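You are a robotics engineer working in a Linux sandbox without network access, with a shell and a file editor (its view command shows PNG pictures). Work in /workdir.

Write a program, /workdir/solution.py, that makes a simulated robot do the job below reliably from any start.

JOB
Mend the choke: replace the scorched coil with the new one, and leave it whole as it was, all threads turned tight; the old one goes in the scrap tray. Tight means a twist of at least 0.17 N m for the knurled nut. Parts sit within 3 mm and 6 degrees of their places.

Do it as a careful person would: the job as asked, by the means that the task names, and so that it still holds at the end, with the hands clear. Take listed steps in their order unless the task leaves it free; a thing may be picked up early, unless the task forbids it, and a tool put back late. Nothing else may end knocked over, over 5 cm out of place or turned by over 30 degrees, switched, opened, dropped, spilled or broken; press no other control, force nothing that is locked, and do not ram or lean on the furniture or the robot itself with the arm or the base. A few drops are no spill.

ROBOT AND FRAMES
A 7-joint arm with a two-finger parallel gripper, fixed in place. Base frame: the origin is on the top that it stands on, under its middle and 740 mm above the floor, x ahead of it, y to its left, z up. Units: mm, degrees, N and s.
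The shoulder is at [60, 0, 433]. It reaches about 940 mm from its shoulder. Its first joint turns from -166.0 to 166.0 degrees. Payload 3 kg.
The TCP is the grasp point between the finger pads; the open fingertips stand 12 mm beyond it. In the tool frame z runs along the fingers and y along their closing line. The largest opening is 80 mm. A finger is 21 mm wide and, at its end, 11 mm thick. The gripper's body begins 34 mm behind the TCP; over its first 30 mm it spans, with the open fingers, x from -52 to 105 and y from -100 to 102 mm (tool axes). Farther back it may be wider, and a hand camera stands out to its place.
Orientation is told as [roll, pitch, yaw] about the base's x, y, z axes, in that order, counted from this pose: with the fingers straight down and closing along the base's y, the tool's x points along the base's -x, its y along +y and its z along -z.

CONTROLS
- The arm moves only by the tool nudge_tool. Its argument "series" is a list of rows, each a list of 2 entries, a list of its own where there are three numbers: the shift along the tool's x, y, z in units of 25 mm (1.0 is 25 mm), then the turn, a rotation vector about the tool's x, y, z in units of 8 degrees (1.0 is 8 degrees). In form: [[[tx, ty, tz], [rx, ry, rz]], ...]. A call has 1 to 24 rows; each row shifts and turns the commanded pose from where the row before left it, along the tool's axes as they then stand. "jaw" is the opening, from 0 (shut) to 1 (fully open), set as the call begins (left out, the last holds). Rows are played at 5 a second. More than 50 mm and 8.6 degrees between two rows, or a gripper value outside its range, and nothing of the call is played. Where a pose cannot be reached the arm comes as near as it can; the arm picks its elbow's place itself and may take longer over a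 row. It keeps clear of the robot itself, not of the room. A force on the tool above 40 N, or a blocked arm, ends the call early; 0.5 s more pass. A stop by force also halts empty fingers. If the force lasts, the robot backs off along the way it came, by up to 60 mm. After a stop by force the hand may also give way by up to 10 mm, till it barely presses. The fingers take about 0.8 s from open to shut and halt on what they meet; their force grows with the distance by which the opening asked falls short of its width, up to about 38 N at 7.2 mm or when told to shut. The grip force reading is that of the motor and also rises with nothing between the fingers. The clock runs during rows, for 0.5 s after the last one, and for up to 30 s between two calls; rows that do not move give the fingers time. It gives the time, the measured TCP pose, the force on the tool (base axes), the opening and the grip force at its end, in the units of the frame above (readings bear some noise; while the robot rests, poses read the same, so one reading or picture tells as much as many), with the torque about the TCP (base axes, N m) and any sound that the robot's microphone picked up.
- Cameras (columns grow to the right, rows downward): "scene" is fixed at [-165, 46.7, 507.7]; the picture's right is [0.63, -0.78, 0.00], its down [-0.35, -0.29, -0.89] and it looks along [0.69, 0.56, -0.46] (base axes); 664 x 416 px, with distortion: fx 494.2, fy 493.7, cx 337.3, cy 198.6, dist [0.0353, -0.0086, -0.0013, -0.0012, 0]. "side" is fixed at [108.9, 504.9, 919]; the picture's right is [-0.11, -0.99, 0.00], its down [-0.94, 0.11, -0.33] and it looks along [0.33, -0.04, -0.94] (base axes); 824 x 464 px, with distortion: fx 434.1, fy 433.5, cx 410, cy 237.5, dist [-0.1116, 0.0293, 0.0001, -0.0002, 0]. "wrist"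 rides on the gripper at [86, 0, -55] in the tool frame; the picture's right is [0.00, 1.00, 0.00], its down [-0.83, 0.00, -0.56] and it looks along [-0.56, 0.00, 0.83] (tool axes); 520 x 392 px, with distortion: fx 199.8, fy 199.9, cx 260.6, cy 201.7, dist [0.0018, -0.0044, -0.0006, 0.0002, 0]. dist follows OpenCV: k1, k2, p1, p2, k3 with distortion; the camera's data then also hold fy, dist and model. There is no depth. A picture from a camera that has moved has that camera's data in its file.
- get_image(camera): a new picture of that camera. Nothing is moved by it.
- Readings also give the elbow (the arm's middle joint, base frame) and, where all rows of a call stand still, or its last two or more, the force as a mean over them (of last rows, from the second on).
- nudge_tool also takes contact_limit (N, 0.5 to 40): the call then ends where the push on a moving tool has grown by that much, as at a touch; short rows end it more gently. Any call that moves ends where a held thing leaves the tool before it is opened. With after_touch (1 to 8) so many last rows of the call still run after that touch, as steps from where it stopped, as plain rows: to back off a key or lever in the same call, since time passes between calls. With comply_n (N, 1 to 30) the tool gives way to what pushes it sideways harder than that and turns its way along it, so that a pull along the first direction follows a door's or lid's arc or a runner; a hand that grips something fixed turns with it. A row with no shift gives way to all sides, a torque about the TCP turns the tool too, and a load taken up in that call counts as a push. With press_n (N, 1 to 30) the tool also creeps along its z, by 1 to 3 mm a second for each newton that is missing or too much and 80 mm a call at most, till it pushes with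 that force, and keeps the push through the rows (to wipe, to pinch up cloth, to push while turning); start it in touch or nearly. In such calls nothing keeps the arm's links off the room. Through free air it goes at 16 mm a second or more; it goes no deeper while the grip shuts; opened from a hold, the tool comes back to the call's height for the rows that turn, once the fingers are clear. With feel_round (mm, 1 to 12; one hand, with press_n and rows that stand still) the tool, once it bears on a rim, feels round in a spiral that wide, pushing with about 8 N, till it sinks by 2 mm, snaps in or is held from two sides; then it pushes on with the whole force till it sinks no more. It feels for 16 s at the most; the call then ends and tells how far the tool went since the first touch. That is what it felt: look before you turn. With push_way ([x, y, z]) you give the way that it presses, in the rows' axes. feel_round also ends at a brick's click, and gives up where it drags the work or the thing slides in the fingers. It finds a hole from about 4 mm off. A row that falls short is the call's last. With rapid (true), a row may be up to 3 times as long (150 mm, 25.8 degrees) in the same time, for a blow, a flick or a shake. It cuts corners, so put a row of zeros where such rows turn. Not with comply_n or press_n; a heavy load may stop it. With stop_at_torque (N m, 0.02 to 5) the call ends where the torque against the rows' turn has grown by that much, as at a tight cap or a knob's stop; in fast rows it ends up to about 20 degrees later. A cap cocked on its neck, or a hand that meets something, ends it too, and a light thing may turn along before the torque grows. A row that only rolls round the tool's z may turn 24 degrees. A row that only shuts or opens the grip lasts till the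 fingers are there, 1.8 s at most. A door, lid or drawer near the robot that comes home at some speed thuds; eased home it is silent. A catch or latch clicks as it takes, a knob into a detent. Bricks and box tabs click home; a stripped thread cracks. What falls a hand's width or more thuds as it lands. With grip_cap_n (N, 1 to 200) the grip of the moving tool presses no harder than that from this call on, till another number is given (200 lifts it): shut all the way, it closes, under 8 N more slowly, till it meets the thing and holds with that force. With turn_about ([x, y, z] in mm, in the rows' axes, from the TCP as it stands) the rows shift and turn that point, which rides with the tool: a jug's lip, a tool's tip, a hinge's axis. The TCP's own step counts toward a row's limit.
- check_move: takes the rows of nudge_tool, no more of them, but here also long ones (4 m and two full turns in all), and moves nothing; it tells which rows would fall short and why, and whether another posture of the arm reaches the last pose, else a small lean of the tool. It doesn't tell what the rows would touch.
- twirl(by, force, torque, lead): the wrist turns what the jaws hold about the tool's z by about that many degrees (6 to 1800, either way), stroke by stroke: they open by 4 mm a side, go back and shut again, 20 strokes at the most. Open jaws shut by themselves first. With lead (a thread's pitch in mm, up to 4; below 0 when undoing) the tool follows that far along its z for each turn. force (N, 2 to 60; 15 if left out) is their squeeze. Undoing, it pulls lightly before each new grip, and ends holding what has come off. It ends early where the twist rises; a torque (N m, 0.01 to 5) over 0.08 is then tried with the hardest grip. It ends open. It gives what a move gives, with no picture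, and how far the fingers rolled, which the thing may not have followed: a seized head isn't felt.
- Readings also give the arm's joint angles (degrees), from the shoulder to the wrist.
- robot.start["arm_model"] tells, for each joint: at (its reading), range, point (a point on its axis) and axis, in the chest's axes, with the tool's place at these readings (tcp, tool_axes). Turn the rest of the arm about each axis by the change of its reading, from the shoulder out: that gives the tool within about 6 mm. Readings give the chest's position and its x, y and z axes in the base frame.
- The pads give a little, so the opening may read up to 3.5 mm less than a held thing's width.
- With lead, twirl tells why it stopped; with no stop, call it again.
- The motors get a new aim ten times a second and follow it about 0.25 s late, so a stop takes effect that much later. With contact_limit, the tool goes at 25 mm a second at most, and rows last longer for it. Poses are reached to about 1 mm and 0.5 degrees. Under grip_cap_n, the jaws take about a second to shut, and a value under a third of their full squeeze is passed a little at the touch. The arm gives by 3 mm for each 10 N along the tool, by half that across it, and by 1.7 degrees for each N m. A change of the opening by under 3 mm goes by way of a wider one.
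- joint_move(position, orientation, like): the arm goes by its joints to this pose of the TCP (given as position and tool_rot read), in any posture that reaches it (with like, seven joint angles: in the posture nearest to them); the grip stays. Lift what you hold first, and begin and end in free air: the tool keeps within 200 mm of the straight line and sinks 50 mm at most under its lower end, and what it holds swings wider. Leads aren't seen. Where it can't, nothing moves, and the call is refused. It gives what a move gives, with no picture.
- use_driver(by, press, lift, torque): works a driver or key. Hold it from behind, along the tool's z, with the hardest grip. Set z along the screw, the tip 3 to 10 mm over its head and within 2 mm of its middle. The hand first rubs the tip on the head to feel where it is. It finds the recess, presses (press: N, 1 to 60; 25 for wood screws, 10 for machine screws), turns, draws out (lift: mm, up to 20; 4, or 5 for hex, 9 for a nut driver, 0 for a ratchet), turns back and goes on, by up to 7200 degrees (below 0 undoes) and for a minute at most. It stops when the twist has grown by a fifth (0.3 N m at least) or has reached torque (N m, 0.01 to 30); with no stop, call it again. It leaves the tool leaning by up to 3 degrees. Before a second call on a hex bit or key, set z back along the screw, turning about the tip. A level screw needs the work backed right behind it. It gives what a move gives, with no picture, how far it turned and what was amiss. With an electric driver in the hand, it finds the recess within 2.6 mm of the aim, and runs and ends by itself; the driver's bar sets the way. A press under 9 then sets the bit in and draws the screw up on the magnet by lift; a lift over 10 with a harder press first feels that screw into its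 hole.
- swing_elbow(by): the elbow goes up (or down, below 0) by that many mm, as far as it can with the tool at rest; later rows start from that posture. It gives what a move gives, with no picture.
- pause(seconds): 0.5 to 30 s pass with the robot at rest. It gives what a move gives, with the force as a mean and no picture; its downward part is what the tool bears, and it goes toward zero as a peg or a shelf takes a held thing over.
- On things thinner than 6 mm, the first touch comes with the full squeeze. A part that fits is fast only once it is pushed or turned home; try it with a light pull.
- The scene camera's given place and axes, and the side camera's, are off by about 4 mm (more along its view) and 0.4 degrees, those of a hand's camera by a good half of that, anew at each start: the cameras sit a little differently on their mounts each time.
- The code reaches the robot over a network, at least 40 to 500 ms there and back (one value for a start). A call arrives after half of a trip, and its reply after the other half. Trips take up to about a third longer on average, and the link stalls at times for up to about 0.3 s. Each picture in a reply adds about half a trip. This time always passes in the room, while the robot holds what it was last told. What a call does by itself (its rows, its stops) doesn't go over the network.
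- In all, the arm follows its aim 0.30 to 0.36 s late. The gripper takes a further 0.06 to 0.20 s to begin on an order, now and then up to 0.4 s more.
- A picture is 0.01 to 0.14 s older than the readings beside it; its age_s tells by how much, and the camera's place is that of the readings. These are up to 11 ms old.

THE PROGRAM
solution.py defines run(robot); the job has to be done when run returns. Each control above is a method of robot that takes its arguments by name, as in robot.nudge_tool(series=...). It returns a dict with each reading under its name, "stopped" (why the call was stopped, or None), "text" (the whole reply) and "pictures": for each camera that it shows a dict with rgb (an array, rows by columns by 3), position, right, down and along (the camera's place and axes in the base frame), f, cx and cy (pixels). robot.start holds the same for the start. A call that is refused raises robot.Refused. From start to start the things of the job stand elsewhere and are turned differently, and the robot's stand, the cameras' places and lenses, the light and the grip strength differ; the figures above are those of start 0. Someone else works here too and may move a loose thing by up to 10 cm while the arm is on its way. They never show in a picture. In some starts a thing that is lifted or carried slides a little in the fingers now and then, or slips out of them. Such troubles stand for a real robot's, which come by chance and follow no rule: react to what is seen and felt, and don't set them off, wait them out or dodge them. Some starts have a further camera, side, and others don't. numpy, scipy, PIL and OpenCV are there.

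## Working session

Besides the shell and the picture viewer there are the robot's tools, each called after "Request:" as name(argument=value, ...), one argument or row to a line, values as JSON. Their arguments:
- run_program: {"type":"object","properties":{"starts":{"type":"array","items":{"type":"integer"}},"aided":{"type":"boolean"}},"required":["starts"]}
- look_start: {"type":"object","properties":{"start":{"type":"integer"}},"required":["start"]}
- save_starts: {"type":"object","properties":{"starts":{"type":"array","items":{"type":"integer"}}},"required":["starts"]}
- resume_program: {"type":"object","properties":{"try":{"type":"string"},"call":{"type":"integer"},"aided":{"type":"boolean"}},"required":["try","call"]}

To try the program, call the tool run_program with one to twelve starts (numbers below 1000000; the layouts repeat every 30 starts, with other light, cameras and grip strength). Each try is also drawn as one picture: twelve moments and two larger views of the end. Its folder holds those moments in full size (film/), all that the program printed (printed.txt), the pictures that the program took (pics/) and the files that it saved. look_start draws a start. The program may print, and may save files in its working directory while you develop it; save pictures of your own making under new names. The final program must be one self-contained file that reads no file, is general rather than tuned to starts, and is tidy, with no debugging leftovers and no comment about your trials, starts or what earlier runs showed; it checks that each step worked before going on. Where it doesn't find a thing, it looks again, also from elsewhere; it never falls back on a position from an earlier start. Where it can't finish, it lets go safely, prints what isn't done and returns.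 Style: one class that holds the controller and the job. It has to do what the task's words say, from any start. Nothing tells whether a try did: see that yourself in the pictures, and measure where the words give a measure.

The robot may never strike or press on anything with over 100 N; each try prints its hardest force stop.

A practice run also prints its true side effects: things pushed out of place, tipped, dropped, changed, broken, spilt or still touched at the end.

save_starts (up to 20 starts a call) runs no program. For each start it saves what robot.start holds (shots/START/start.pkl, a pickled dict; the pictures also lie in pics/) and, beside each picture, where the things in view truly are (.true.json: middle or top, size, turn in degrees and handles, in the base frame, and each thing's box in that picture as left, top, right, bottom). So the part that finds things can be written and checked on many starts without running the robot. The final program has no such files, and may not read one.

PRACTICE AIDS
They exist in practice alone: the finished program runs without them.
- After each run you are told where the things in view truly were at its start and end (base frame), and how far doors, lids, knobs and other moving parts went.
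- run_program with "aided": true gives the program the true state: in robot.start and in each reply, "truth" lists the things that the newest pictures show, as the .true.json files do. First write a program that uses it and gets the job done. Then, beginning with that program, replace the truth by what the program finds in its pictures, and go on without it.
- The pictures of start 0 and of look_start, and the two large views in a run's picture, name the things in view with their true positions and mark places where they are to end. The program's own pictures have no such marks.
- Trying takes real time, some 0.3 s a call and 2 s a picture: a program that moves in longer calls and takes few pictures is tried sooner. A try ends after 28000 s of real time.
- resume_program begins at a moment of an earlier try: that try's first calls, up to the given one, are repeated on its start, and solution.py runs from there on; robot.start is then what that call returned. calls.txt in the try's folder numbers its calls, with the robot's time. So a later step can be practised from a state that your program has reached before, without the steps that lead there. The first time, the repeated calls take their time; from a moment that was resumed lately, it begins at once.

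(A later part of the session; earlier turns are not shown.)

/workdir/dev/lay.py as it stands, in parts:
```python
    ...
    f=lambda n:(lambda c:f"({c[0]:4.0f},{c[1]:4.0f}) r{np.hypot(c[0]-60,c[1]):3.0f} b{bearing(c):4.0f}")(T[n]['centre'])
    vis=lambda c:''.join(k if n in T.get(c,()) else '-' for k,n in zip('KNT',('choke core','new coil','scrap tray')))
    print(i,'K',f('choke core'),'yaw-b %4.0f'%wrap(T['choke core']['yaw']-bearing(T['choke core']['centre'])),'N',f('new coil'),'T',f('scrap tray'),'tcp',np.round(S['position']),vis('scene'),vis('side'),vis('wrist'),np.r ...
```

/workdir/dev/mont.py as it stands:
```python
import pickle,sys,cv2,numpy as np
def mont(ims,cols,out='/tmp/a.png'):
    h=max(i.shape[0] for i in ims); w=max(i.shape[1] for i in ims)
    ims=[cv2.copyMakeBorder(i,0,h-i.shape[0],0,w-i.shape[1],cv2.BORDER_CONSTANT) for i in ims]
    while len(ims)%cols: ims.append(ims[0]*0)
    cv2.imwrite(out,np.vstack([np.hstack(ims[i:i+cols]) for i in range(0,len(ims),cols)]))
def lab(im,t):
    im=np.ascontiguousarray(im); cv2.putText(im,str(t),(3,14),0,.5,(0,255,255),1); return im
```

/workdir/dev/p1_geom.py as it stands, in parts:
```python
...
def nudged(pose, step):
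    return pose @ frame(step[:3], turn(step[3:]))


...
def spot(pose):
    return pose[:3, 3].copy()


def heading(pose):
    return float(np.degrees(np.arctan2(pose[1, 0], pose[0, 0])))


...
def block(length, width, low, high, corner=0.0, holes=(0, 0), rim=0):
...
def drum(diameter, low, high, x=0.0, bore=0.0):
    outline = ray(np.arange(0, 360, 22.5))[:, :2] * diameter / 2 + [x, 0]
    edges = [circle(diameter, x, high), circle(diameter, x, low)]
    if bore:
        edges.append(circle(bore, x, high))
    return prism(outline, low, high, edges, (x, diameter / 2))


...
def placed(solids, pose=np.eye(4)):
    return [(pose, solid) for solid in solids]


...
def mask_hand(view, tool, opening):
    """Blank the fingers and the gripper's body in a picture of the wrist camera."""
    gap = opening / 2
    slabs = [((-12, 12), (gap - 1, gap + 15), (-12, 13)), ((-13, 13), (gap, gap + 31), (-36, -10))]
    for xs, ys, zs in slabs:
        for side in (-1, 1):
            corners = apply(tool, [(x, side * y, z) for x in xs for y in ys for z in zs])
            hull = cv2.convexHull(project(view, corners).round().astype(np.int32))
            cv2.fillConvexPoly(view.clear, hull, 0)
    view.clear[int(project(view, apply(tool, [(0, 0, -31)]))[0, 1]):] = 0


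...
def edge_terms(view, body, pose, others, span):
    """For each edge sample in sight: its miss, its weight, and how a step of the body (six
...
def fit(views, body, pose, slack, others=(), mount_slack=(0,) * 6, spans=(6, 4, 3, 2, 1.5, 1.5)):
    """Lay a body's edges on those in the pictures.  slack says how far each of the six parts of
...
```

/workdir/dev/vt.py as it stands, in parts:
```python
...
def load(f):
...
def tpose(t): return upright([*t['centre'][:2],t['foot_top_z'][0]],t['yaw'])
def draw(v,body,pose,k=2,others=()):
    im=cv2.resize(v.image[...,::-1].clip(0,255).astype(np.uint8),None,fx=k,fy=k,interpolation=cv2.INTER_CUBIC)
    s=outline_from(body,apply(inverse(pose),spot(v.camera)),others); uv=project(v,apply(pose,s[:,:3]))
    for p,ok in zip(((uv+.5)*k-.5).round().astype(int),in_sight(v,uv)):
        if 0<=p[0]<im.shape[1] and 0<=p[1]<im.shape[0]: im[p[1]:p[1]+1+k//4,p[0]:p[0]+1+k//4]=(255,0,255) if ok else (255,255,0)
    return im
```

View /tmp/a.png

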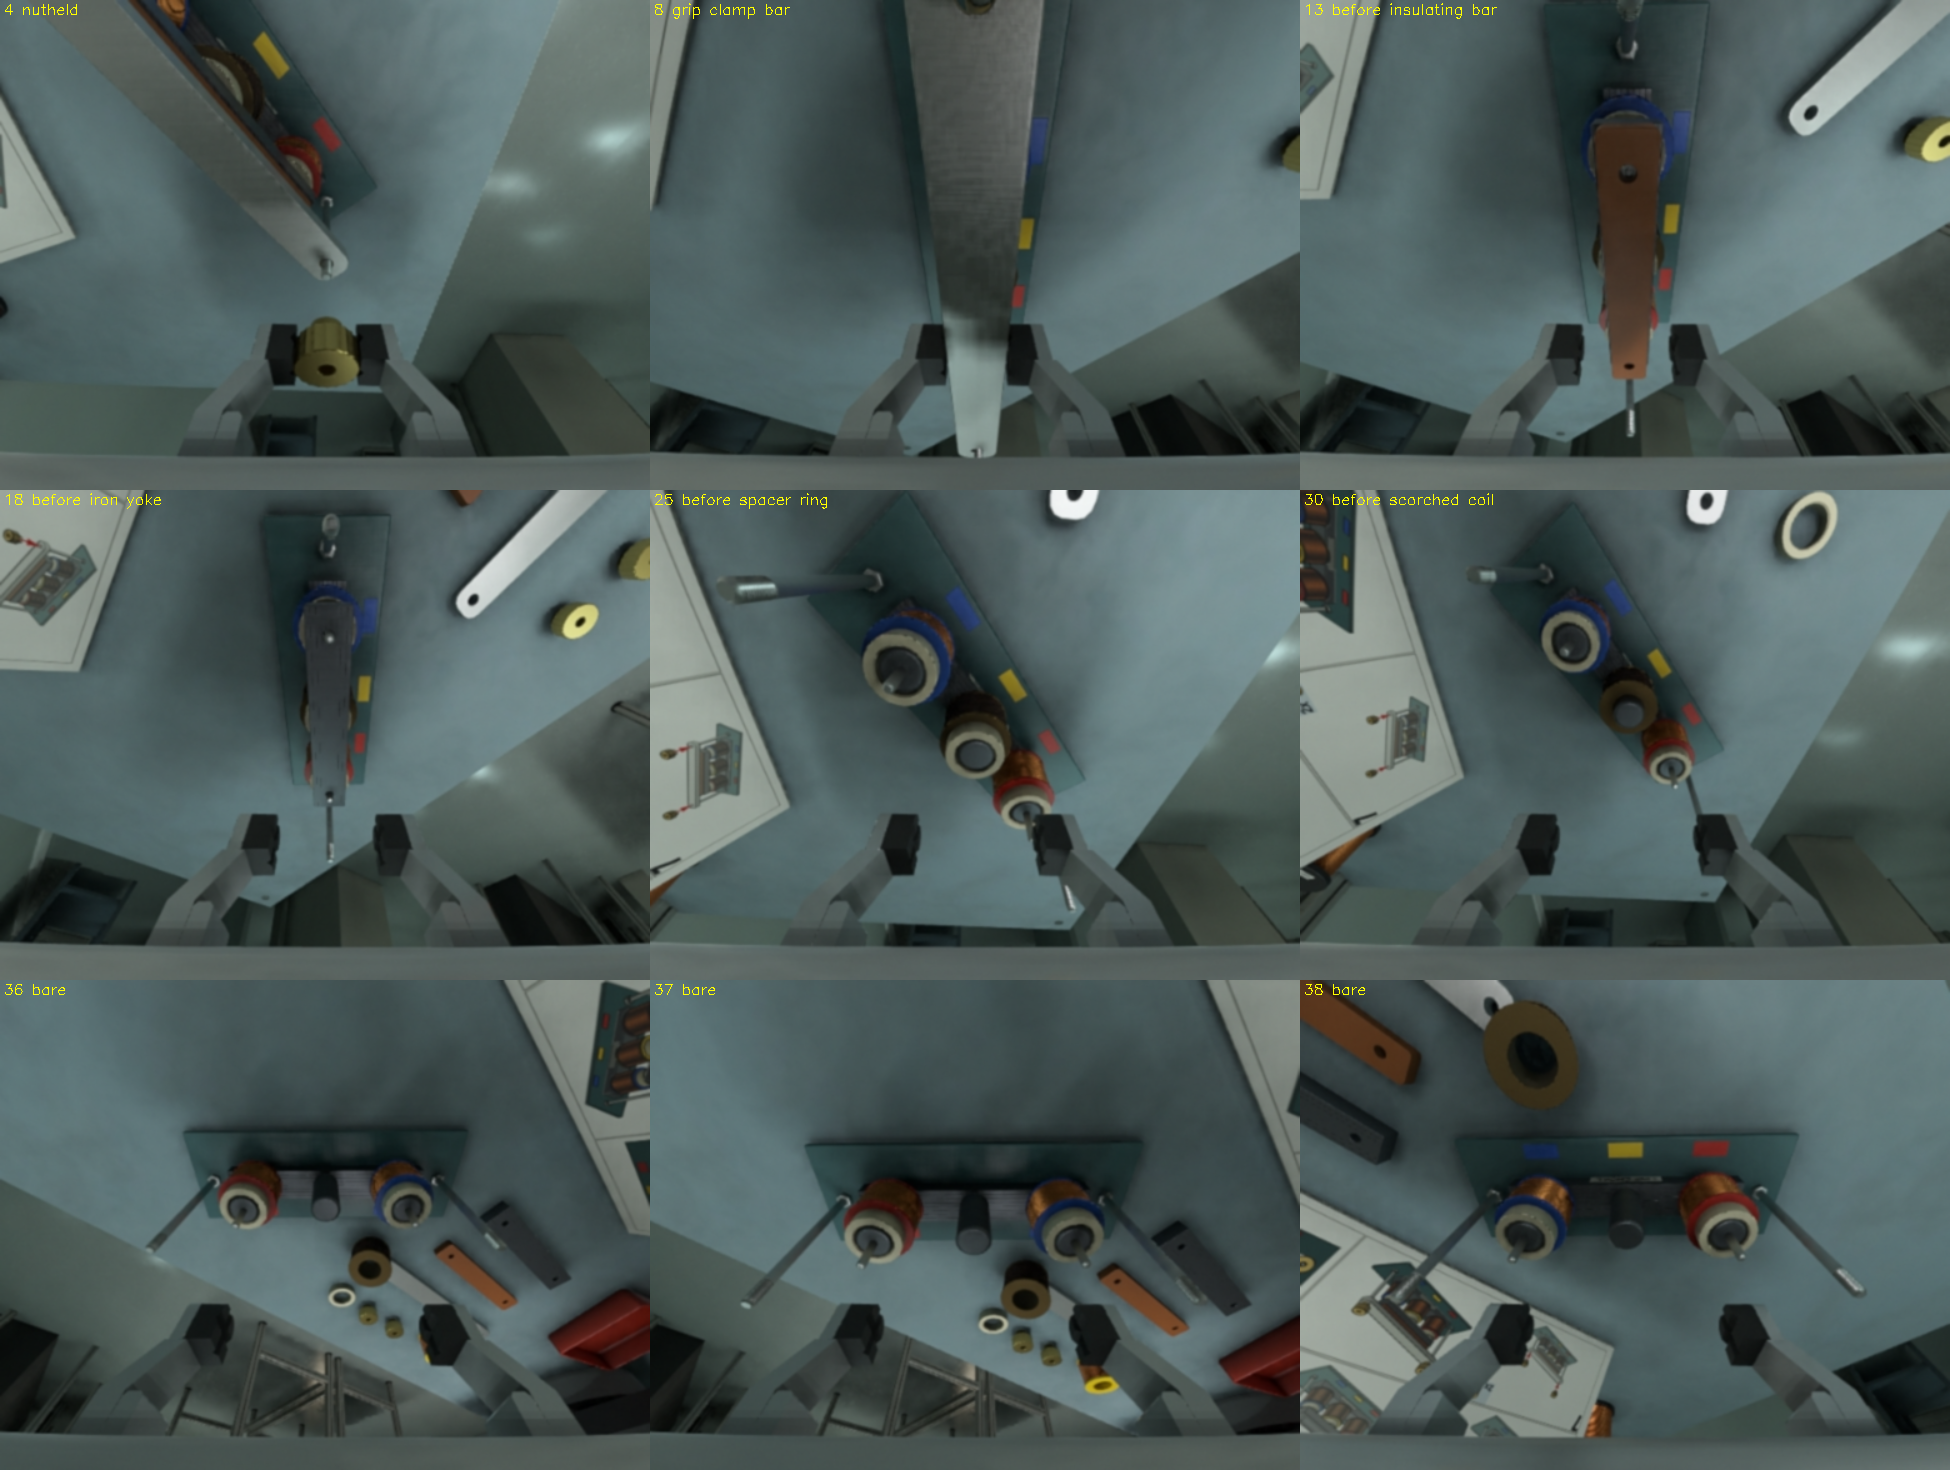

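```bash
cd /workdir; sed -i 's/\[(0, 0, -31)\]/[(0, 0, -26)]/' dev/p1_geom.py; cat > /tmp/t3.py <<'E'
exec(open('/workdir/dev/vt.py').read())
D=dict(bl=240,bw=84,bh=5,ll=150,lw=26,lh=22,stud=6,sx=102,cd=44,cb=23,ch=56,rd=34,rb=24,rh=67,leg=20,pin=5,ph=88,yl=150,yw=26,yh=81,yb=7,il=150,iw=22,ih=91,ib=7,kl=226,kw=24,kh=101,kc=4,kb=8,nd=24.6,nl=109,nh=121,nb=7,lx=60,col=16)
def model(d,stage):
    d=Record(**d); X=(-d.lx,0,d.lx)
    S=[block(d.bl,d.bw,0,d.bh),block(d.ll,d.lw,d.bh,d.lh)]+[drum(d.stud,5,113,x) for x in (-d.sx,d.sx)]+[drum(d.leg,22,67,x) for x in X]+[drum(d.pin,67,d.ph,x) for x in X[::2]]
    S+=[drum(d.cd,22,d.ch,x,d.cb) for x in (X if stage>0 else X[::2])]+[drum(d.rd,56,d.rh,x,d.rb) for x in (X if stage>1 else X[::2])]
    if stage>2: S+=[block(d.yl,d.yw,67,d.yh,holes=(60,d.yb))]
    if stage>3: S+=[block(d.il,d.iw,81,d.ih,holes=(60,d.ib))]
    if stage>4: S+=[block(d.kl,d.kw,91,d.kh,corner=d.kc,holes=(102,d.kb))]
    if stage>5: S+=[drum(d.nd,d.nl,d.nh,x,d.nb) for x in (-d.sx,d.sx)]+[drum(d.col,101,d.nl,x) for x in (-d.sx,d.sx)]
    return placed(S)
sets=[]
for s in (4,5,6,7,8,9,12,14,16,19,23,27):
    L,V=load(f'011_start{s}'); W=[v for v in V if v.tag[0]=='L']; T=tpose(V[0].T['choke core'])
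    F=fit(W,model(D,6),T,(5,5,0,0,0,3),mount_slack=(2,2,3,.3,.3,.3))
    F2=fit(W+[v for v in V if v.tag[0]=='H'],model(D,6),T,(5,5,0,0,0,3),mount_slack=(2,2,3,.3,.3,.3))
    print(s,F.mount,F2.mount-F.mount,round(F.score,2),spot(F.pose)-spot(T),spot(F2.pose)-spot(F.pose),round(heading(F.pose)-heading(T),2))
    for v in W: v.camera=nudged(v.camera,F.mount)
    sets+=[(v,F.pose,6) for v in W[::2 if s%2 else 1][:2]]
L,V=load('007_start7'); T=tpose(V[0].T['choke core'])
F=fit(V[36:39],model(D,0),T,(5,5,0,0,0,3),mount_slack=(2,2,3,.3,.3,.3)); print(F.mount,F.score)
for v in V: v.camera=nudged(v.camera,F.mount)
sets2=[(V[i],F.pose,st) for i,st in ((36,0),(37,0),(38,0),(30,1),(31,1),(24,2),(25,2),(18,3),(19,3),(12,4),(13,4),(6,5),(7,5))]
sets2=[(v,fit([v],model(D,st),p,(1,1,0,0,0,.3)).pose,st) for v,p,st in sets2]
def score(d,sets):
    t=0
    for v,p,st in sets:
        T=edge_terms(v,model(d,st),p,(),2); t+=np.sum(T[:,1]*np.exp(-.5*(T[:,0]/.7)**2))-.35*len(T)
    return t
for name,S,keys in (('asm',sets,'bl bw bh ll lw stud sx cd ch lx yl yw yh il iw ih kl kw kh kc nd nl nh nb col'),('dis',sets2,'bh ll lw lh cd cb ch rd rb rh leg pin ph yl yw yh yb il iw ih ib kl kw kh kc kb')):
    s0=score(D,S)
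    for k in keys.split():
        ds=(-2,-1,-.5,.5,1,2) if k not in('ll','lw','nl','ph','col') else (-6,-4,-2,2,4,6)
        print(name,k,D[k],[round(score({**D,k:D[k]+x},S)-s0) for x in ds])
E
time python3 /tmp/t3.py
```

```text
4 [2.08 1.53 1.5  0.01 0.04 0.16] [-0.3  -0.83 -0.08 -0.3   0.11 -0.1 ] 0.64 [ 0.29 -0.07  0.  ] [-0.01  0.05  0.  ] -0.19
5 [ 0.74  2.05 -0.04  0.14  0.46  0.27] [-0.73 -0.33  0.14 -0.12  0.21  0.16] 0.38 [0.25 0.19 0.  ] [0.16 0.04 0.  ] -0.53
6 [ 0.55  0.21 -1.36 -0.19  0.2   0.11] [-0.15 -0.69 -0.2  -0.27  0.06  0.07] 0.63 [-0.12  0.25  0.  ] [-0.03  0.03  0.  ] -0.61
7 [-0.17 -1.44 -1.57  0.1   0.07  0.06] [-0.05 -0.62  0.17 -0.2  -0.01  0.  ] 0.6 [-0.53 -0.07  0.  ] [ 0.08 -0.06  0.  ] 0.26
8 [-1.14 -1.68 -0.71  0.31  0.02  0.06] [ 0.34 -1.25  0.05 -0.46 -0.09 -0.07] 0.63 [0.13 0.13 0.  ] [-0.06 -0.05  0.  ] -0.14
9 [0.34 1.57 0.96 0.05 0.35 0.23] [ 0.37 -0.62  0.   -0.22 -0.13 -0.07] 0.57 [0.46 0.47 0.  ] [-0.05 -0.09  0.  ] 0.05
12 [-0.11 -0.18  0.65  0.09  0.08  0.06] [-3.19  0.73 -5.19 -0.19 -0.05  0.06] 0.87 [-0.67 -0.22  0.  ] [6.69 0.96 0.  ] -0.22
14 [-0.32 -1.03 -3.79  0.2   0.08  0.07] [-0.07 -1.45 -0.05 -0.52  0.03  0.02] 0.49 [0.49 0.05 0.  ] [-0.09 -0.19  0.  ] -0.25
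16 [-0.73  0.03 -4.04  0.17  0.09  0.1 ] [ 0.04 -0.87  0.06 -0.31 -0.01 -0.02] 0.6 [0.31 0.15 0.  ] [-0.05 -0.    0.  ] -0.33
19 [ 0.4   1.37 -2.3   0.09  0.3   0.2 ] [ 0.07 -0.73  0.14 -0.24 -0.02 -0.03] 0.6 [ 0.09 -0.12  0.  ] [-0.05 -0.08  0.  ] 0.19
23 [-0.97 -0.5   4.06  0.04  0.04  0.06] [-0.13 -0.57  0.29 -0.19  0.05  0.03] 0.66 [-0.17  0.29  0.  ] [0.07 0.   0.  ] -0.07
27 [ 0.87 -1.5   2.7   0.19  0.33  0.19] [ 0.06 -0.75  0.2  -0.22 -0.03 -0.  ] 0.5 [-0.75  0.01  0.  ] [ 0.15 -0.05  0.  ] 0.16
[-0.68  0.41 -1.24  0.23  0.    0.03] 0.5543232769222965
asm bl 240 [-198, -96, -47, 52, 104, 187]
asm bw 84 [-216, -122, -103, 127, 204, 17]
asm bh 5 [-182, -148, -81, 83, 178, 336]
asm ll 150 [0, -1, -1, -1, -1, 2]
asm lw 26 [-81, -68, -38, -53, -59, -31]
asm stud 6 [-103, 64, 65, -110, -224, -359]
asm sx 102 [-1188, -657, -266, -93, -358, -1164]
asm cd 44 [-507, -132, -37, -141, -371, -916]
asm ch 56 [100, 68, 37, -299, -340, -461]
asm lx 60 [-507, -218, -73, -49, -184, -478]
asm yl 150 [-4, 6, 4, -5, -14, -19]
asm yw 26 [-375, -125, -39, 7, 50, -139]
asm yh 81 [-221, -64, -13, -251, -307, -400]
asm il 150 [-4, 1, 1, 0, -1, 2]
asm iw 22 [-237, -59, -3, -52, 25, 1]
asm ih 91 [247, 180, 0, 0, 0, 0]
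asm kl 226 [27, 5, -2, -3, -10, -16]
asm kw 24 [-1437, -391, 17, -369, -920, -1838]
asm kh 101 [-391, 42, 113, -212, -448, -778]
asm kc 4 [-2, -14, -12, 8, 28, 23]
asm nd 24.6 [-359, 54, 69, -178, -400, -836]
asm nl 109 [-201, -235, -150, -217, -302, -355]
asm nh 121 [-548, -91, 57, -191, -391, -623]
asm nb 7 [-95, -26, 5, -88, -196, -311]
asm col 16 [20, 74, 137, -61, -58, -19]
dis bh 5 [-272, -168, -90, 80, 156, 225]
dis ll 150 [0, 1, 1, 2, 1, 4]
dis lw 26 [-91, -63, -41, -82, -111, -107]
dis lh 22 [-20, 1, 3, -65, -81, -122]
dis cd 44 [-646, -223, -75, -146, -415, -1018]
dis cb 23 [-19, -12, -6, 3, 1, -12]
dis ch 56 [-57, 31, 36, -219, -299, -470]
dis rd 34 [-598, -202, -37, -76, -307, -763]
dis rb 24 [-226, -63, -6, -45, -123, -286]
dis rh 67 [-474, -194, -43, -204, -349, -622]
dis leg 20 [-15, -9, -11, -19, -37, -44]
dis pin 5 [-109, -20, 12, -65, -153, -281]
dis ph 88 [-51, -32, -20, -53, -66, -104]
dis yl 150 [-20, -1, 4, -8, -11, -10]
dis yw 26 [-174, -64, -27, -48, -118, -178]
dis yh 81 [-55, -34, -26, -11, -31, -73]
dis yb 7 [-8, -3, 0, -4, -9, -23]
dis il 150 [0, 1, 2, -7, -11, -5]
dis iw 22 [-68, -28, -12, 13, 26, 16]
dis ih 91 [-45, -17, -5, -6, -12, -18]
dis ib 7 [-13, -1, 3, -11, -25, -39]
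dis kl 226 [10, 3, 0, -3, -6, -9]
dis kw 24 [-138, -4, 25, -99, -173, -241]
dis kh 101 [18, 28, 21, -56, -74, -110]
dis kc 4 [-1, -3, -2, 3, 7, 9]
dis kb 8 [-16, -14, -8, -3, -11, -19]
real	4m57.954s
user	4m57.722s
sys	0m0.248s
```

```bash
cd /workdir; python3 - <<'E'
s=open('/tmp/t3.py').read()
s=s.replace('bh=5','bh=8').replace('stud=6','stud=5.5').replace('nd=24.6','nd=24.2').replace('kw=24','kw=23.8').replace('kc=4','kc=5').replace('col=16','col=14').replace('drum(d.stud,5,','drum(d.stud,8,')
s=s[:s.index("for name,S,keys")]+'''
s0=score(D,sets)
for k in 'bl bw bh nl col'.split():
    ds=(-2,-1,-.5,.5,1,2)
    print(k,D[k],[round(score({**D,k:D[k]+x},sets)-s0) for x in ds])
L,V=load('011_start12'); print([(v.tag,v.clear.sum()) for v in V]); print(open('/workdir/runs/011_start12/log.txt').read()[-1500:])
'''
open('/tmp/t4.py','w').write(s)
E
time python3 /tmp/t4.py
```

```text
4 [2.11 1.61 1.35 0.02 0.01 0.18] [-0.12 -0.92 -0.1  -0.32  0.06 -0.07] 0.71 [ 0.28 -0.07  0.  ] [0.02 0.12 0.  ] -0.24
5 [ 0.57  1.39  0.03 -0.1   0.48  0.3 ] [-1.58 -0.36  0.59 -0.12  0.55  0.43] 0.36 [0.45 0.25 0.  ] [-0.12 -0.07  0.  ] -0.57
6 [ 0.47  0.05 -1.59 -0.28  0.24  0.15] [-0.03 -0.58 -0.13 -0.21  0.02  0.05] 0.67 [-0.22  0.1   0.  ] [-0.03 -0.01  0.  ] -0.57
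7 [-0.08 -1.33 -1.8   0.12  0.06  0.05] [-0.02 -0.68  0.01 -0.23 -0.02 -0.  ] 0.66 [-0.51 -0.06  0.  ] [ 0.03 -0.09  0.  ] 0.21
8 [-0.91 -1.71 -1.12  0.26 -0.05 -0.  ] [ 0.05 -1.19 -0.18 -0.43 -0.01  0.02] 0.69 [0.12 0.17 0.  ] [-0.01 -0.17  0.  ] -0.13
9 [0.73 1.78 0.73 0.09 0.2  0.11] [ 0.1  -0.83 -0.13 -0.28 -0.02  0.03] 0.62 [0.45 0.35 0.  ] [-0.05 -0.07  0.  ] 0.04
12 [-0.24  0.12 -0.09  0.03 -0.01 -0.01] [-1.75  0.87 -2.79 -0.02  0.    0.05] 0.7 [-1.42 -0.73  0.  ] [5.14 1.57 0.  ] -0.3
14 [-0.65 -1.21 -4.25  0.08  0.18  0.15] [ 0.13 -0.98  0.05 -0.33 -0.04 -0.02] 0.53 [ 0.36 -0.11  0.  ] [ 0.06 -0.04  0.  ] -0.23
16 [-0.49  0.03 -4.19  0.14 -0.    0.04] [-0.18 -0.8  -0.15 -0.29  0.06  0.02] 0.66 [0.27 0.08 0.  ] [-0.03 -0.01  0.  ] -0.34
19 [ 0.67  1.54 -2.4   0.12  0.21  0.12] [-0.1  -0.81 -0.27 -0.29  0.04  0.01] 0.66 [ 0.12 -0.13  0.  ] [-0.04 -0.06  0.  ] 0.17
23 [-0.75 -0.76  4.14 -0.05 -0.06 -0.01] [-0.41 -0.41  0.04 -0.13  0.13  0.09] 0.72 [-0.04  0.27  0.  ] [-0.14 -0.05  0.  ] -0.04
27 [ 1.02 -1.69  3.01  0.11  0.25  0.14] [-0.05 -0.5  -0.33 -0.15  0.02  0.03] 0.54 [-0.42  0.09  0.  ] [-0.1  -0.09  0.  ] 0.2
[-0.71  0.28 -1.53  0.15 -0.    0.05] 0.6126342698421391
bl 240 [0, 38, 23, -40, -111, -254]
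bw 84 [-540, -149, -14, -143, -342, -727]
bh 8 [-304, -82, -17, -73, -119, -254]
nl 109 [-154, -147, -75, 14, -51, -237]
col 14 [-31, 5, 2, -37, -74, -138]
[('start', np.uint64(158951)), ('S-35', np.uint64(158951)), ('S0', np.uint64(158951)), ('S35', np.uint64(158951)), ('H-90', np.uint64(158951)), ('H0', np.uint64(158951)), ('H90', np.uint64(158951)), ('H180', np.uint64(158951)), ('L0', np.uint64(158951)), ('L-90', np.uint64(158951)), ('L-180', np.uint64(158951)), ('new coil', np.uint64(158951)), ('scrap tray', np.uint64(158951))]
    20 go [-393.6  556.1  386.4] 176 e [-445.6 -172.9   66.4] [ 0.1  0.2 85.9] F [0.5, -0.4, 0.4] T [0.03, 0.0, -0.03] op 80.0 0 j [75, 73, -77]  
  23.7    24 go [-393.1  556.9  385.9] -94 e [-445.1 -172.1   65.9] [-0.2  0.  85.9] F [0.0, -0.3, 0.0] T [-0.02, 0.02, 0.0] op 80.0 0 j [76, 72, -167]  
  26.5    27 go [-393.2  556.3  386.7] -52 e [-445.2 -172.7   66.7] [-0.   0.1 37.4] F [-0.4, -0.4, 0.2] T [0.0, 0.04, -0.01] op 80.0 0 j [76, 73, -209]  ["out of reach, approached as far as the arm can: row 6 (row 6: the arm would meet the robot's body; short by 0.0 mm and 8.0 degrees)"]
  28.9    31 go [-392.6  556.1  237.3] -81 e [-444.6 -172.9   67.3] [ 0.   0.2 36.9] F [-0.1, -0.5, -0.5] T [-0.01, 0.0, -0.04] op 80.0 0 j [94, 80, -182]  
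  32.9    34 go [-392.9  556.4  236.8] -171 e [-444.9 -172.6   66.8] [ 0.   0.1 36.9] F [-0.2, 0.3, 0.0] T [0.0, -0.02, 0.0] op 80.0 0 j [94, 80, -92]  
  36.7    37 go [-393.4  556.6  236.4] 99 e [-445.4 -172.4   66.4] [ 0.2 -0.  36.9] F [-0.5, 0.6, 0.5] T [-0.01, 0.0, -0.01] op 80.0 0 j [95, 80, -1]  
  39.2    39 go [-316.7  389.8  256.3] 132 e [-329.7 -159.2   66.3] [ 0.   0.2 37. ] F [-0.4, 0.2, -0.8] T [-0.02, 0.0, -0.02] op 80.0 0 j [90, 122, -44]  
  41.6    42 go [-180.8  335.8  256.4] 124 e [-271.8  -85.2   66.4] [-0.1  0.2 37.7] F [0.3, -0.3, -0.1] T [-0.04, -0.04, 0.0] op 80.0 0 j [86, 146, -49]  ["out of reach, approached as far as the arm can: row 4 (row 4: the arm would meet the robot's body; short by 5.0 mm and 0.0 degrees)"]

real	1m7.284s
user	1m7.193s
sys	0m0.236s
```

```bash
cd /workdir; head -12 runs/011_start12/log.txt | cut -c1-330; grep -l "reach\|stopp" runs/011_start*/log.txt; grep -h "reach" runs/011_start{4,5,6,7,8,9,14,16,19,23,27}/log.txt | cut -c1-300; cat runs/011_start5/log.txt | cut -c1-150 | tail -12
```

```text
   1.1     1 go [-285.9  327.2  390. ] 0 e [ 0.4 -0.2  0. ] [0. 0. 0.] F [-0.7, 0.5, 0.5] T [-0.01, 0.02, 0.01] op 80.0 0 j [69, 134, 114]  
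   4.9     3 go [-112.3  406.8  389.9] 14 e [-35.  -15.8  -0.1] [-0.   0.1 -2.9] F [-0.3, 0.8, -1.1] T [0.02, -0.01, -0.02] op 80.0 0 j [68, 135, 49]  ["out of reach, approached as far as the arm can: row 6 (row 6: the arm would meet the robot's body; short by 38.0 mm and 3.0 degrees)"]
   6.1     4 go [-112.3  406.9  389.8] 14 e [-248.2    1.8   -0.2] [  0.    0.  -19.9] F [0.5, -0.3, 1.0] T [0.0, 0.0, -0.01] op 80.0 0 j [68, 135, 49]  ["out of reach, approached as far as the arm can: row 1 (row 1: the arm would meet the robot's body; short by 43.0 mm and 3.0 degrees)"]
   8.0     6 go [-48.  319.1 389.7] 23 e [-348.2   24.7   -0.3] [  0.    0.1 -27.5] F [0.1, -0.2, -0.1] T [-0.03, -0.02, -0.01] op 80.0 0 j [60, 151, 29]  ["out of reach, approached as far as the arm can: row 3 (row 3: the arm would meet the robot's body; short by 10.0 mm and 1.0 degrees)"]
  10.8     9 go [-197.1  491.1  389.5] 58 e [-285.   112.1   -0.5] [ -0.2   0.1 -27.6] F [0.1, 0.5, -0.3] T [0.01, 0.02, -0.01] op 80.0 0 j [78, 115, 16]  
  14.0    12 go [-408.3  545.5  389.7] 92 e [-273.8  219.1   -0.3] [  0.1  -0.2 -28.8] F [-1.0, 0.3, 0.7] T [-0.01, 0.0, 0.0] op 80.0 0 j [82, 72, 9]  ["out of reach, approached as far as the arm can: row 6 (row 6: the arm would meet the robot's body; short by 10.0 mm and 1.0 degrees)"]
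  16.2    16 go [-392.4  557.4  385.9] 87 e [-444.4 -171.6   65.9] [ 0.2 -0.2 86.1] F [0.8, 0.3, -1.3] T [0.01, 0.04, 0.04] op 80.0 0 j [74, 73, 12]  ["out of reach, approached as far as the arm can: row 1 (row 1: the arm would meet the robot's body; short by 10.0 mm and 3.0 degrees)"]
  19.9    20 go [-393.6  556.1  386.4] 176 e [-445.6 -172.9   66.4] [ 0.1  0.2 85.9] F [0.5, -0.4, 0.4] T [0.03, 0.0, -0.03] op 80.0 0 j [75, 73, -77]  
  23.7    24 go [-393.1  556.9  385.9] -94 e [-445.1 -172.1   65.9] [-0.2  0.  85.9] F [0.0, -0.3, 0.0] T [-0.02, 0.02, 0.0] op 80.0 0 j [76, 72, -167]  
  26.5    27 go [-393.2  556.3  386.7] -52 e [-445.2 -172.7   66.7] [-0.   0.1 37.4] F [-0.4, -0.4, 0.2] T [0.0, 0.04, -0.01] op 80.0 0 j [76, 73, -209]  ["out of reach, approached as far as the arm can: row 6 (row 6: the arm would meet the robot's body; short by 0.0 mm and 8.0 degrees)"]
  28.9    31 go [-392.6  556.1  237.3] -81 e [-444.6 -172.9   67.3] [ 0.   0.2 36.9] F [-0.1, -0.5, -0.5] T [-0.01, 0.0, -0.04] op 80.0 0 j [94, 80, -182]  
  32.9    34 go [-392.9  556.4  236.8] -171 e [-444.9 -172.6   66.8] [ 0.   0.1 36.9] F [-0.2, 0.3, 0.0] T [0.0, -0.02, 0.0] op 80.0 0 j [94, 80, -92]  
runs/011_start12/log.txt
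   7.9     7 go [374.8 210.8 390.4] 34 e [-1.1 -0.4  0.4] [0.  0.1 0. ] F [0.6, 0.1, -0.3] T [-0.02, 0.0, 0.01] op 80.0 0 j [-30, 152, 14]  
  10.2    10 go [196.  354.1 387.9] 69 e [-1.6 -0.1 -2.1] [ 0.1 -0.   0.1] F [0.0, -0.1, -0.6] T [0.0, 0.02, 0.02] op 80.0 0 j [-17, 152, 8]  
  14.4    14 go [574.6 449.8 319.9] -49 e [-0.4 -0.2 -0.1] [ 0.   0.3 -0. ] F [-0.4, -0.7, -0.1] T [-0.01, 0.01, 0.0] op 80.0 0 j [-30, 92, 79]  
  17.6    18 go [574.4 449.7 320.1] 41 e [-0.6 -0.3  0.1] [-0.1  0.   0.2] F [0.6, 0.7, 0.2] T [-0.01, 0.0, -0.02] op 80.0 0 j [-16, 93, -6]  
  20.7    21 go [574.2 450.5 320.1] 131 e [-0.8  0.5  0.1] [-0.2 -0.1  0.2] F [-0.2, -0.3, -0.2] T [0.02, -0.02, 0.02] op 80.0 0 j [0, 93, -90]  
  23.9    25 go [574.6 449.6 319.2] -139 e [-0.4 -0.4 -0.8] [-0.1 -0.2  0.1] F [-0.7, 0.4, 0.2] T [-0.02, 0.0, 0.01] op 80.0 0 j [14, 93, -175]  
  25.6    27 go [574.5 450.2 167.8] -139 e [-0.5  0.2 -2.2] [-0.2 -0.1  0. ] F [0.0, 0.1, -0.3] T [0.02, -0.02, -0.02] op 80.0 0 j [11, 94, -173]  
  28.7    31 go [574.6 450.  169.6] 131 e [-0.4  0.  -0.4] [ 0.2  0.1 -0.2] F [-0.8, -0.5, -0.3] T [-0.01, -0.01, 0.02] op 80.0 0 j [-6, 94, -94]  
  31.9    34 go [575.  449.2 169.6] 41 e [ 0.  -0.8 -0.4] [0.2 0.1 0. ] F [0.1, 0.4, -0.3] T [0.0, -0.01, 0.0] op 80.0 0 j [-23, 94, -14]  
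  35.0    36 go [574.3 450.3 169.4] -49 e [-0.7  0.3 -0.6] [ 0.1 -0.  -0.1] F [-0.1, 0.2, 0.4] T [0.03, -0.03, -0.01] op 80.0 0 j [-37, 93, 69]  
  38.3    39 go [370.8 395.4 189.4] 52 e [-1.2 -0.6 -0.6] [-0.1 -0.1  0.1] F [0.0, -0.2, -0.3] T [-0.03, -0.04, 0.03] op 80.0 0 j [-24, 136, -13]  
  40.0    41 go [403.7 229.4 187.5] 34 e [-0.3 -0.6 -2.5] [0.  0.  0.1] F [0.4, 0.5, -1.0] T [-0.03, 0.01, 0.02] op 80.0 0 j [-35, 153, -13]  
```

```bash
cd /workdir; python3 - <<'E'
s=open('/tmp/t4.py').read()
s=s[:s.index("sets=[]")]
open('/tmp/m.py','w').write(s)
open('/tmp/t5.py','w').write(s+'''
for s in (4,6,8,16,23):
  for off in ((0,0),(-.5,-.5),(-.5,-1),(0,-.5),(.5,.5)):
    L,V=load(f'011_start{s}'); W=[v for v in V if v.tag[0]=='L']; T=tpose(V[0].T['choke core'])
    for v in V: v.centre=v.centre+off
    F=fit(W,model(D,6),T,(5,5,0,0,0,3),mount_slack=(2,2,3,.3,.3,.3))
    F2=fit(W+[v for v in V if v.tag[0]=='H'],model(D,6),T,(5,5,0,0,0,3),mount_slack=(2,2,3,.3,.3,.3))
    print(s,off,F.mount,F2.mount-F.mount,round(F.score,3),round(F2.score,3))
''')
E
time python3 /tmp/t5.py; cat > /tmp/t6.py <<'E'
exec(open('/tmp/m.py').read())
ims=[]
for s in (5,27):
    L,V=load(f'011_start{s}'); W=[v for v in V if v.tag[0]=='L']; T=tpose(V[0].T['choke core'])
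    F=fit(W,model(D,6),T,(5,5,0,0,0,3),mount_slack=(2,2,3,.3,.3,.3))
    for v in W[:2]:
        v.camera=nudged(v.camera,F.mount); ims.append(draw(v,model(D,6),F.pose,3)[:960,300:1260])
mont(ims,2)
E
python3 /tmp/t6.py
```

```text
4 (0, 0) [2.11 1.61 1.35 0.02 0.01 0.18] [-0.12 -0.92 -0.1  -0.32  0.06 -0.07] 0.707 0.659
4 (-0.5, -0.5) [ 1.88  1.36  1.16  0.07 -0.05  0.13] [-0.02 -0.79  0.06 -0.28  0.03 -0.06] 0.704 0.659
4 (-0.5, -1) [ 1.88  1.21  1.17  0.16 -0.05  0.13] [-0.03 -0.75  0.08 -0.26  0.03 -0.04] 0.706 0.658
4 (0, -0.5) [2.15 1.41 1.3  0.09 0.01 0.14] [-0.22 -0.83 -0.05 -0.29  0.08 -0.04] 0.708 0.659
4 (0.5, 0.5) [ 2.28  1.77  1.36 -0.07  0.1   0.17] [-0.11 -0.91 -0.11 -0.33  0.05  0.  ] 0.702 0.656
6 (0, 0) [ 0.47  0.05 -1.59 -0.28  0.24  0.15] [-0.03 -0.58 -0.13 -0.21  0.02  0.05] 0.672 0.663
6 (-0.5, -0.5) [ 0.31 -0.01 -1.58 -0.16  0.16  0.1 ] [ 0.   -0.66 -0.12 -0.23  0.01  0.03] 0.67 0.664
6 (-0.5, -1) [ 0.28 -0.14 -1.58 -0.06  0.17  0.11] [ 0.01 -0.64 -0.1  -0.21  0.01  0.01] 0.671 0.664
6 (0, -0.5) [ 0.48 -0.05 -1.6  -0.18  0.24  0.15] [-0.07 -0.61 -0.11 -0.21  0.03  0.04] 0.672 0.663
6 (0.5, 0.5) [ 0.66  0.09 -1.62 -0.4   0.31  0.18] [-0.13 -0.48 -0.18 -0.18  0.05  0.06] 0.67 0.661
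8 (0, 0) [-0.91 -1.71 -1.12  0.26 -0.05 -0.  ] [ 0.05 -1.19 -0.18 -0.43 -0.01  0.02] 0.691 0.638
8 (-0.5, -0.5) [-1.06 -1.86 -1.06  0.35 -0.13 -0.05] [ 0.1  -1.12 -0.11 -0.4  -0.03  0.01] 0.694 0.641
8 (-0.5, -1) [-0.34  0.17 -0.94  0.76 -0.07 -0.04] [-0.61 -3.2  -0.08 -0.68 -0.09 -0.  ] 0.448 0.64
8 (0, -0.5) [-0.91 -1.87 -1.16  0.35 -0.06 -0.  ] [ 0.04 -1.1  -0.02 -0.39 -0.01  0.02] 0.692 0.639
8 (0.5, 0.5) [-0.74 -1.53 -1.07  0.19  0.03  0.05] [-0.   -1.29 -0.41 -0.48  0.    0.03] 0.684 0.633
16 (0, 0) [-0.49  0.03 -4.19  0.14 -0.    0.04] [-0.18 -0.8  -0.15 -0.29  0.06  0.02] 0.663 0.612
16 (-0.5, -0.5) [-0.65 -0.06 -4.16  0.25 -0.08 -0.01] [-0.12 -0.84 -0.19 -0.29  0.04  0.02] 0.662 0.612
16 (-0.5, -1) [-0.69 -0.27 -4.25  0.32 -0.07 -0.  ] [-0.08 -0.71  0.   -0.24  0.03  0.02] 0.661 0.612
16 (0, -0.5) [-0.52 -0.07 -4.14  0.25  0.01  0.04] [-0.15 -0.81 -0.14 -0.28  0.05  0.03] 0.662 0.612
16 (0.5, 0.5) [-0.37  0.18 -4.22  0.06  0.09  0.09] [-0.19 -0.86 -0.23 -0.32  0.07  0.03] 0.659 0.61
23 (0, 0) [-0.75 -0.76  4.14 -0.05 -0.06 -0.01] [-0.41 -0.41  0.04 -0.13  0.13  0.09] 0.717 0.674
23 (-0.5, -0.5) [-0.97 -0.85  3.91  0.06 -0.12 -0.04] [-0.3  -0.42  0.3  -0.14  0.1   0.06] 0.717 0.673
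23 (-0.5, -1) [-0.99 -0.81  3.83  0.21 -0.11 -0.04] [-0.26 -0.54  0.39 -0.18  0.09  0.05] 0.719 0.669
23 (0, -0.5) [-0.82 -0.87  3.94  0.05 -0.03  0.01] [-0.34 -0.39  0.31 -0.13  0.11  0.07] 0.717 0.671
23 (0.5, 0.5) [-0.55 -0.6   4.21 -0.13  0.02  0.03] [-0.48 -0.48 -0.19 -0.17  0.15  0.1 ] 0.717 0.671
real	1m16.203s
user	1m15.991s
sys	0m0.312s
```

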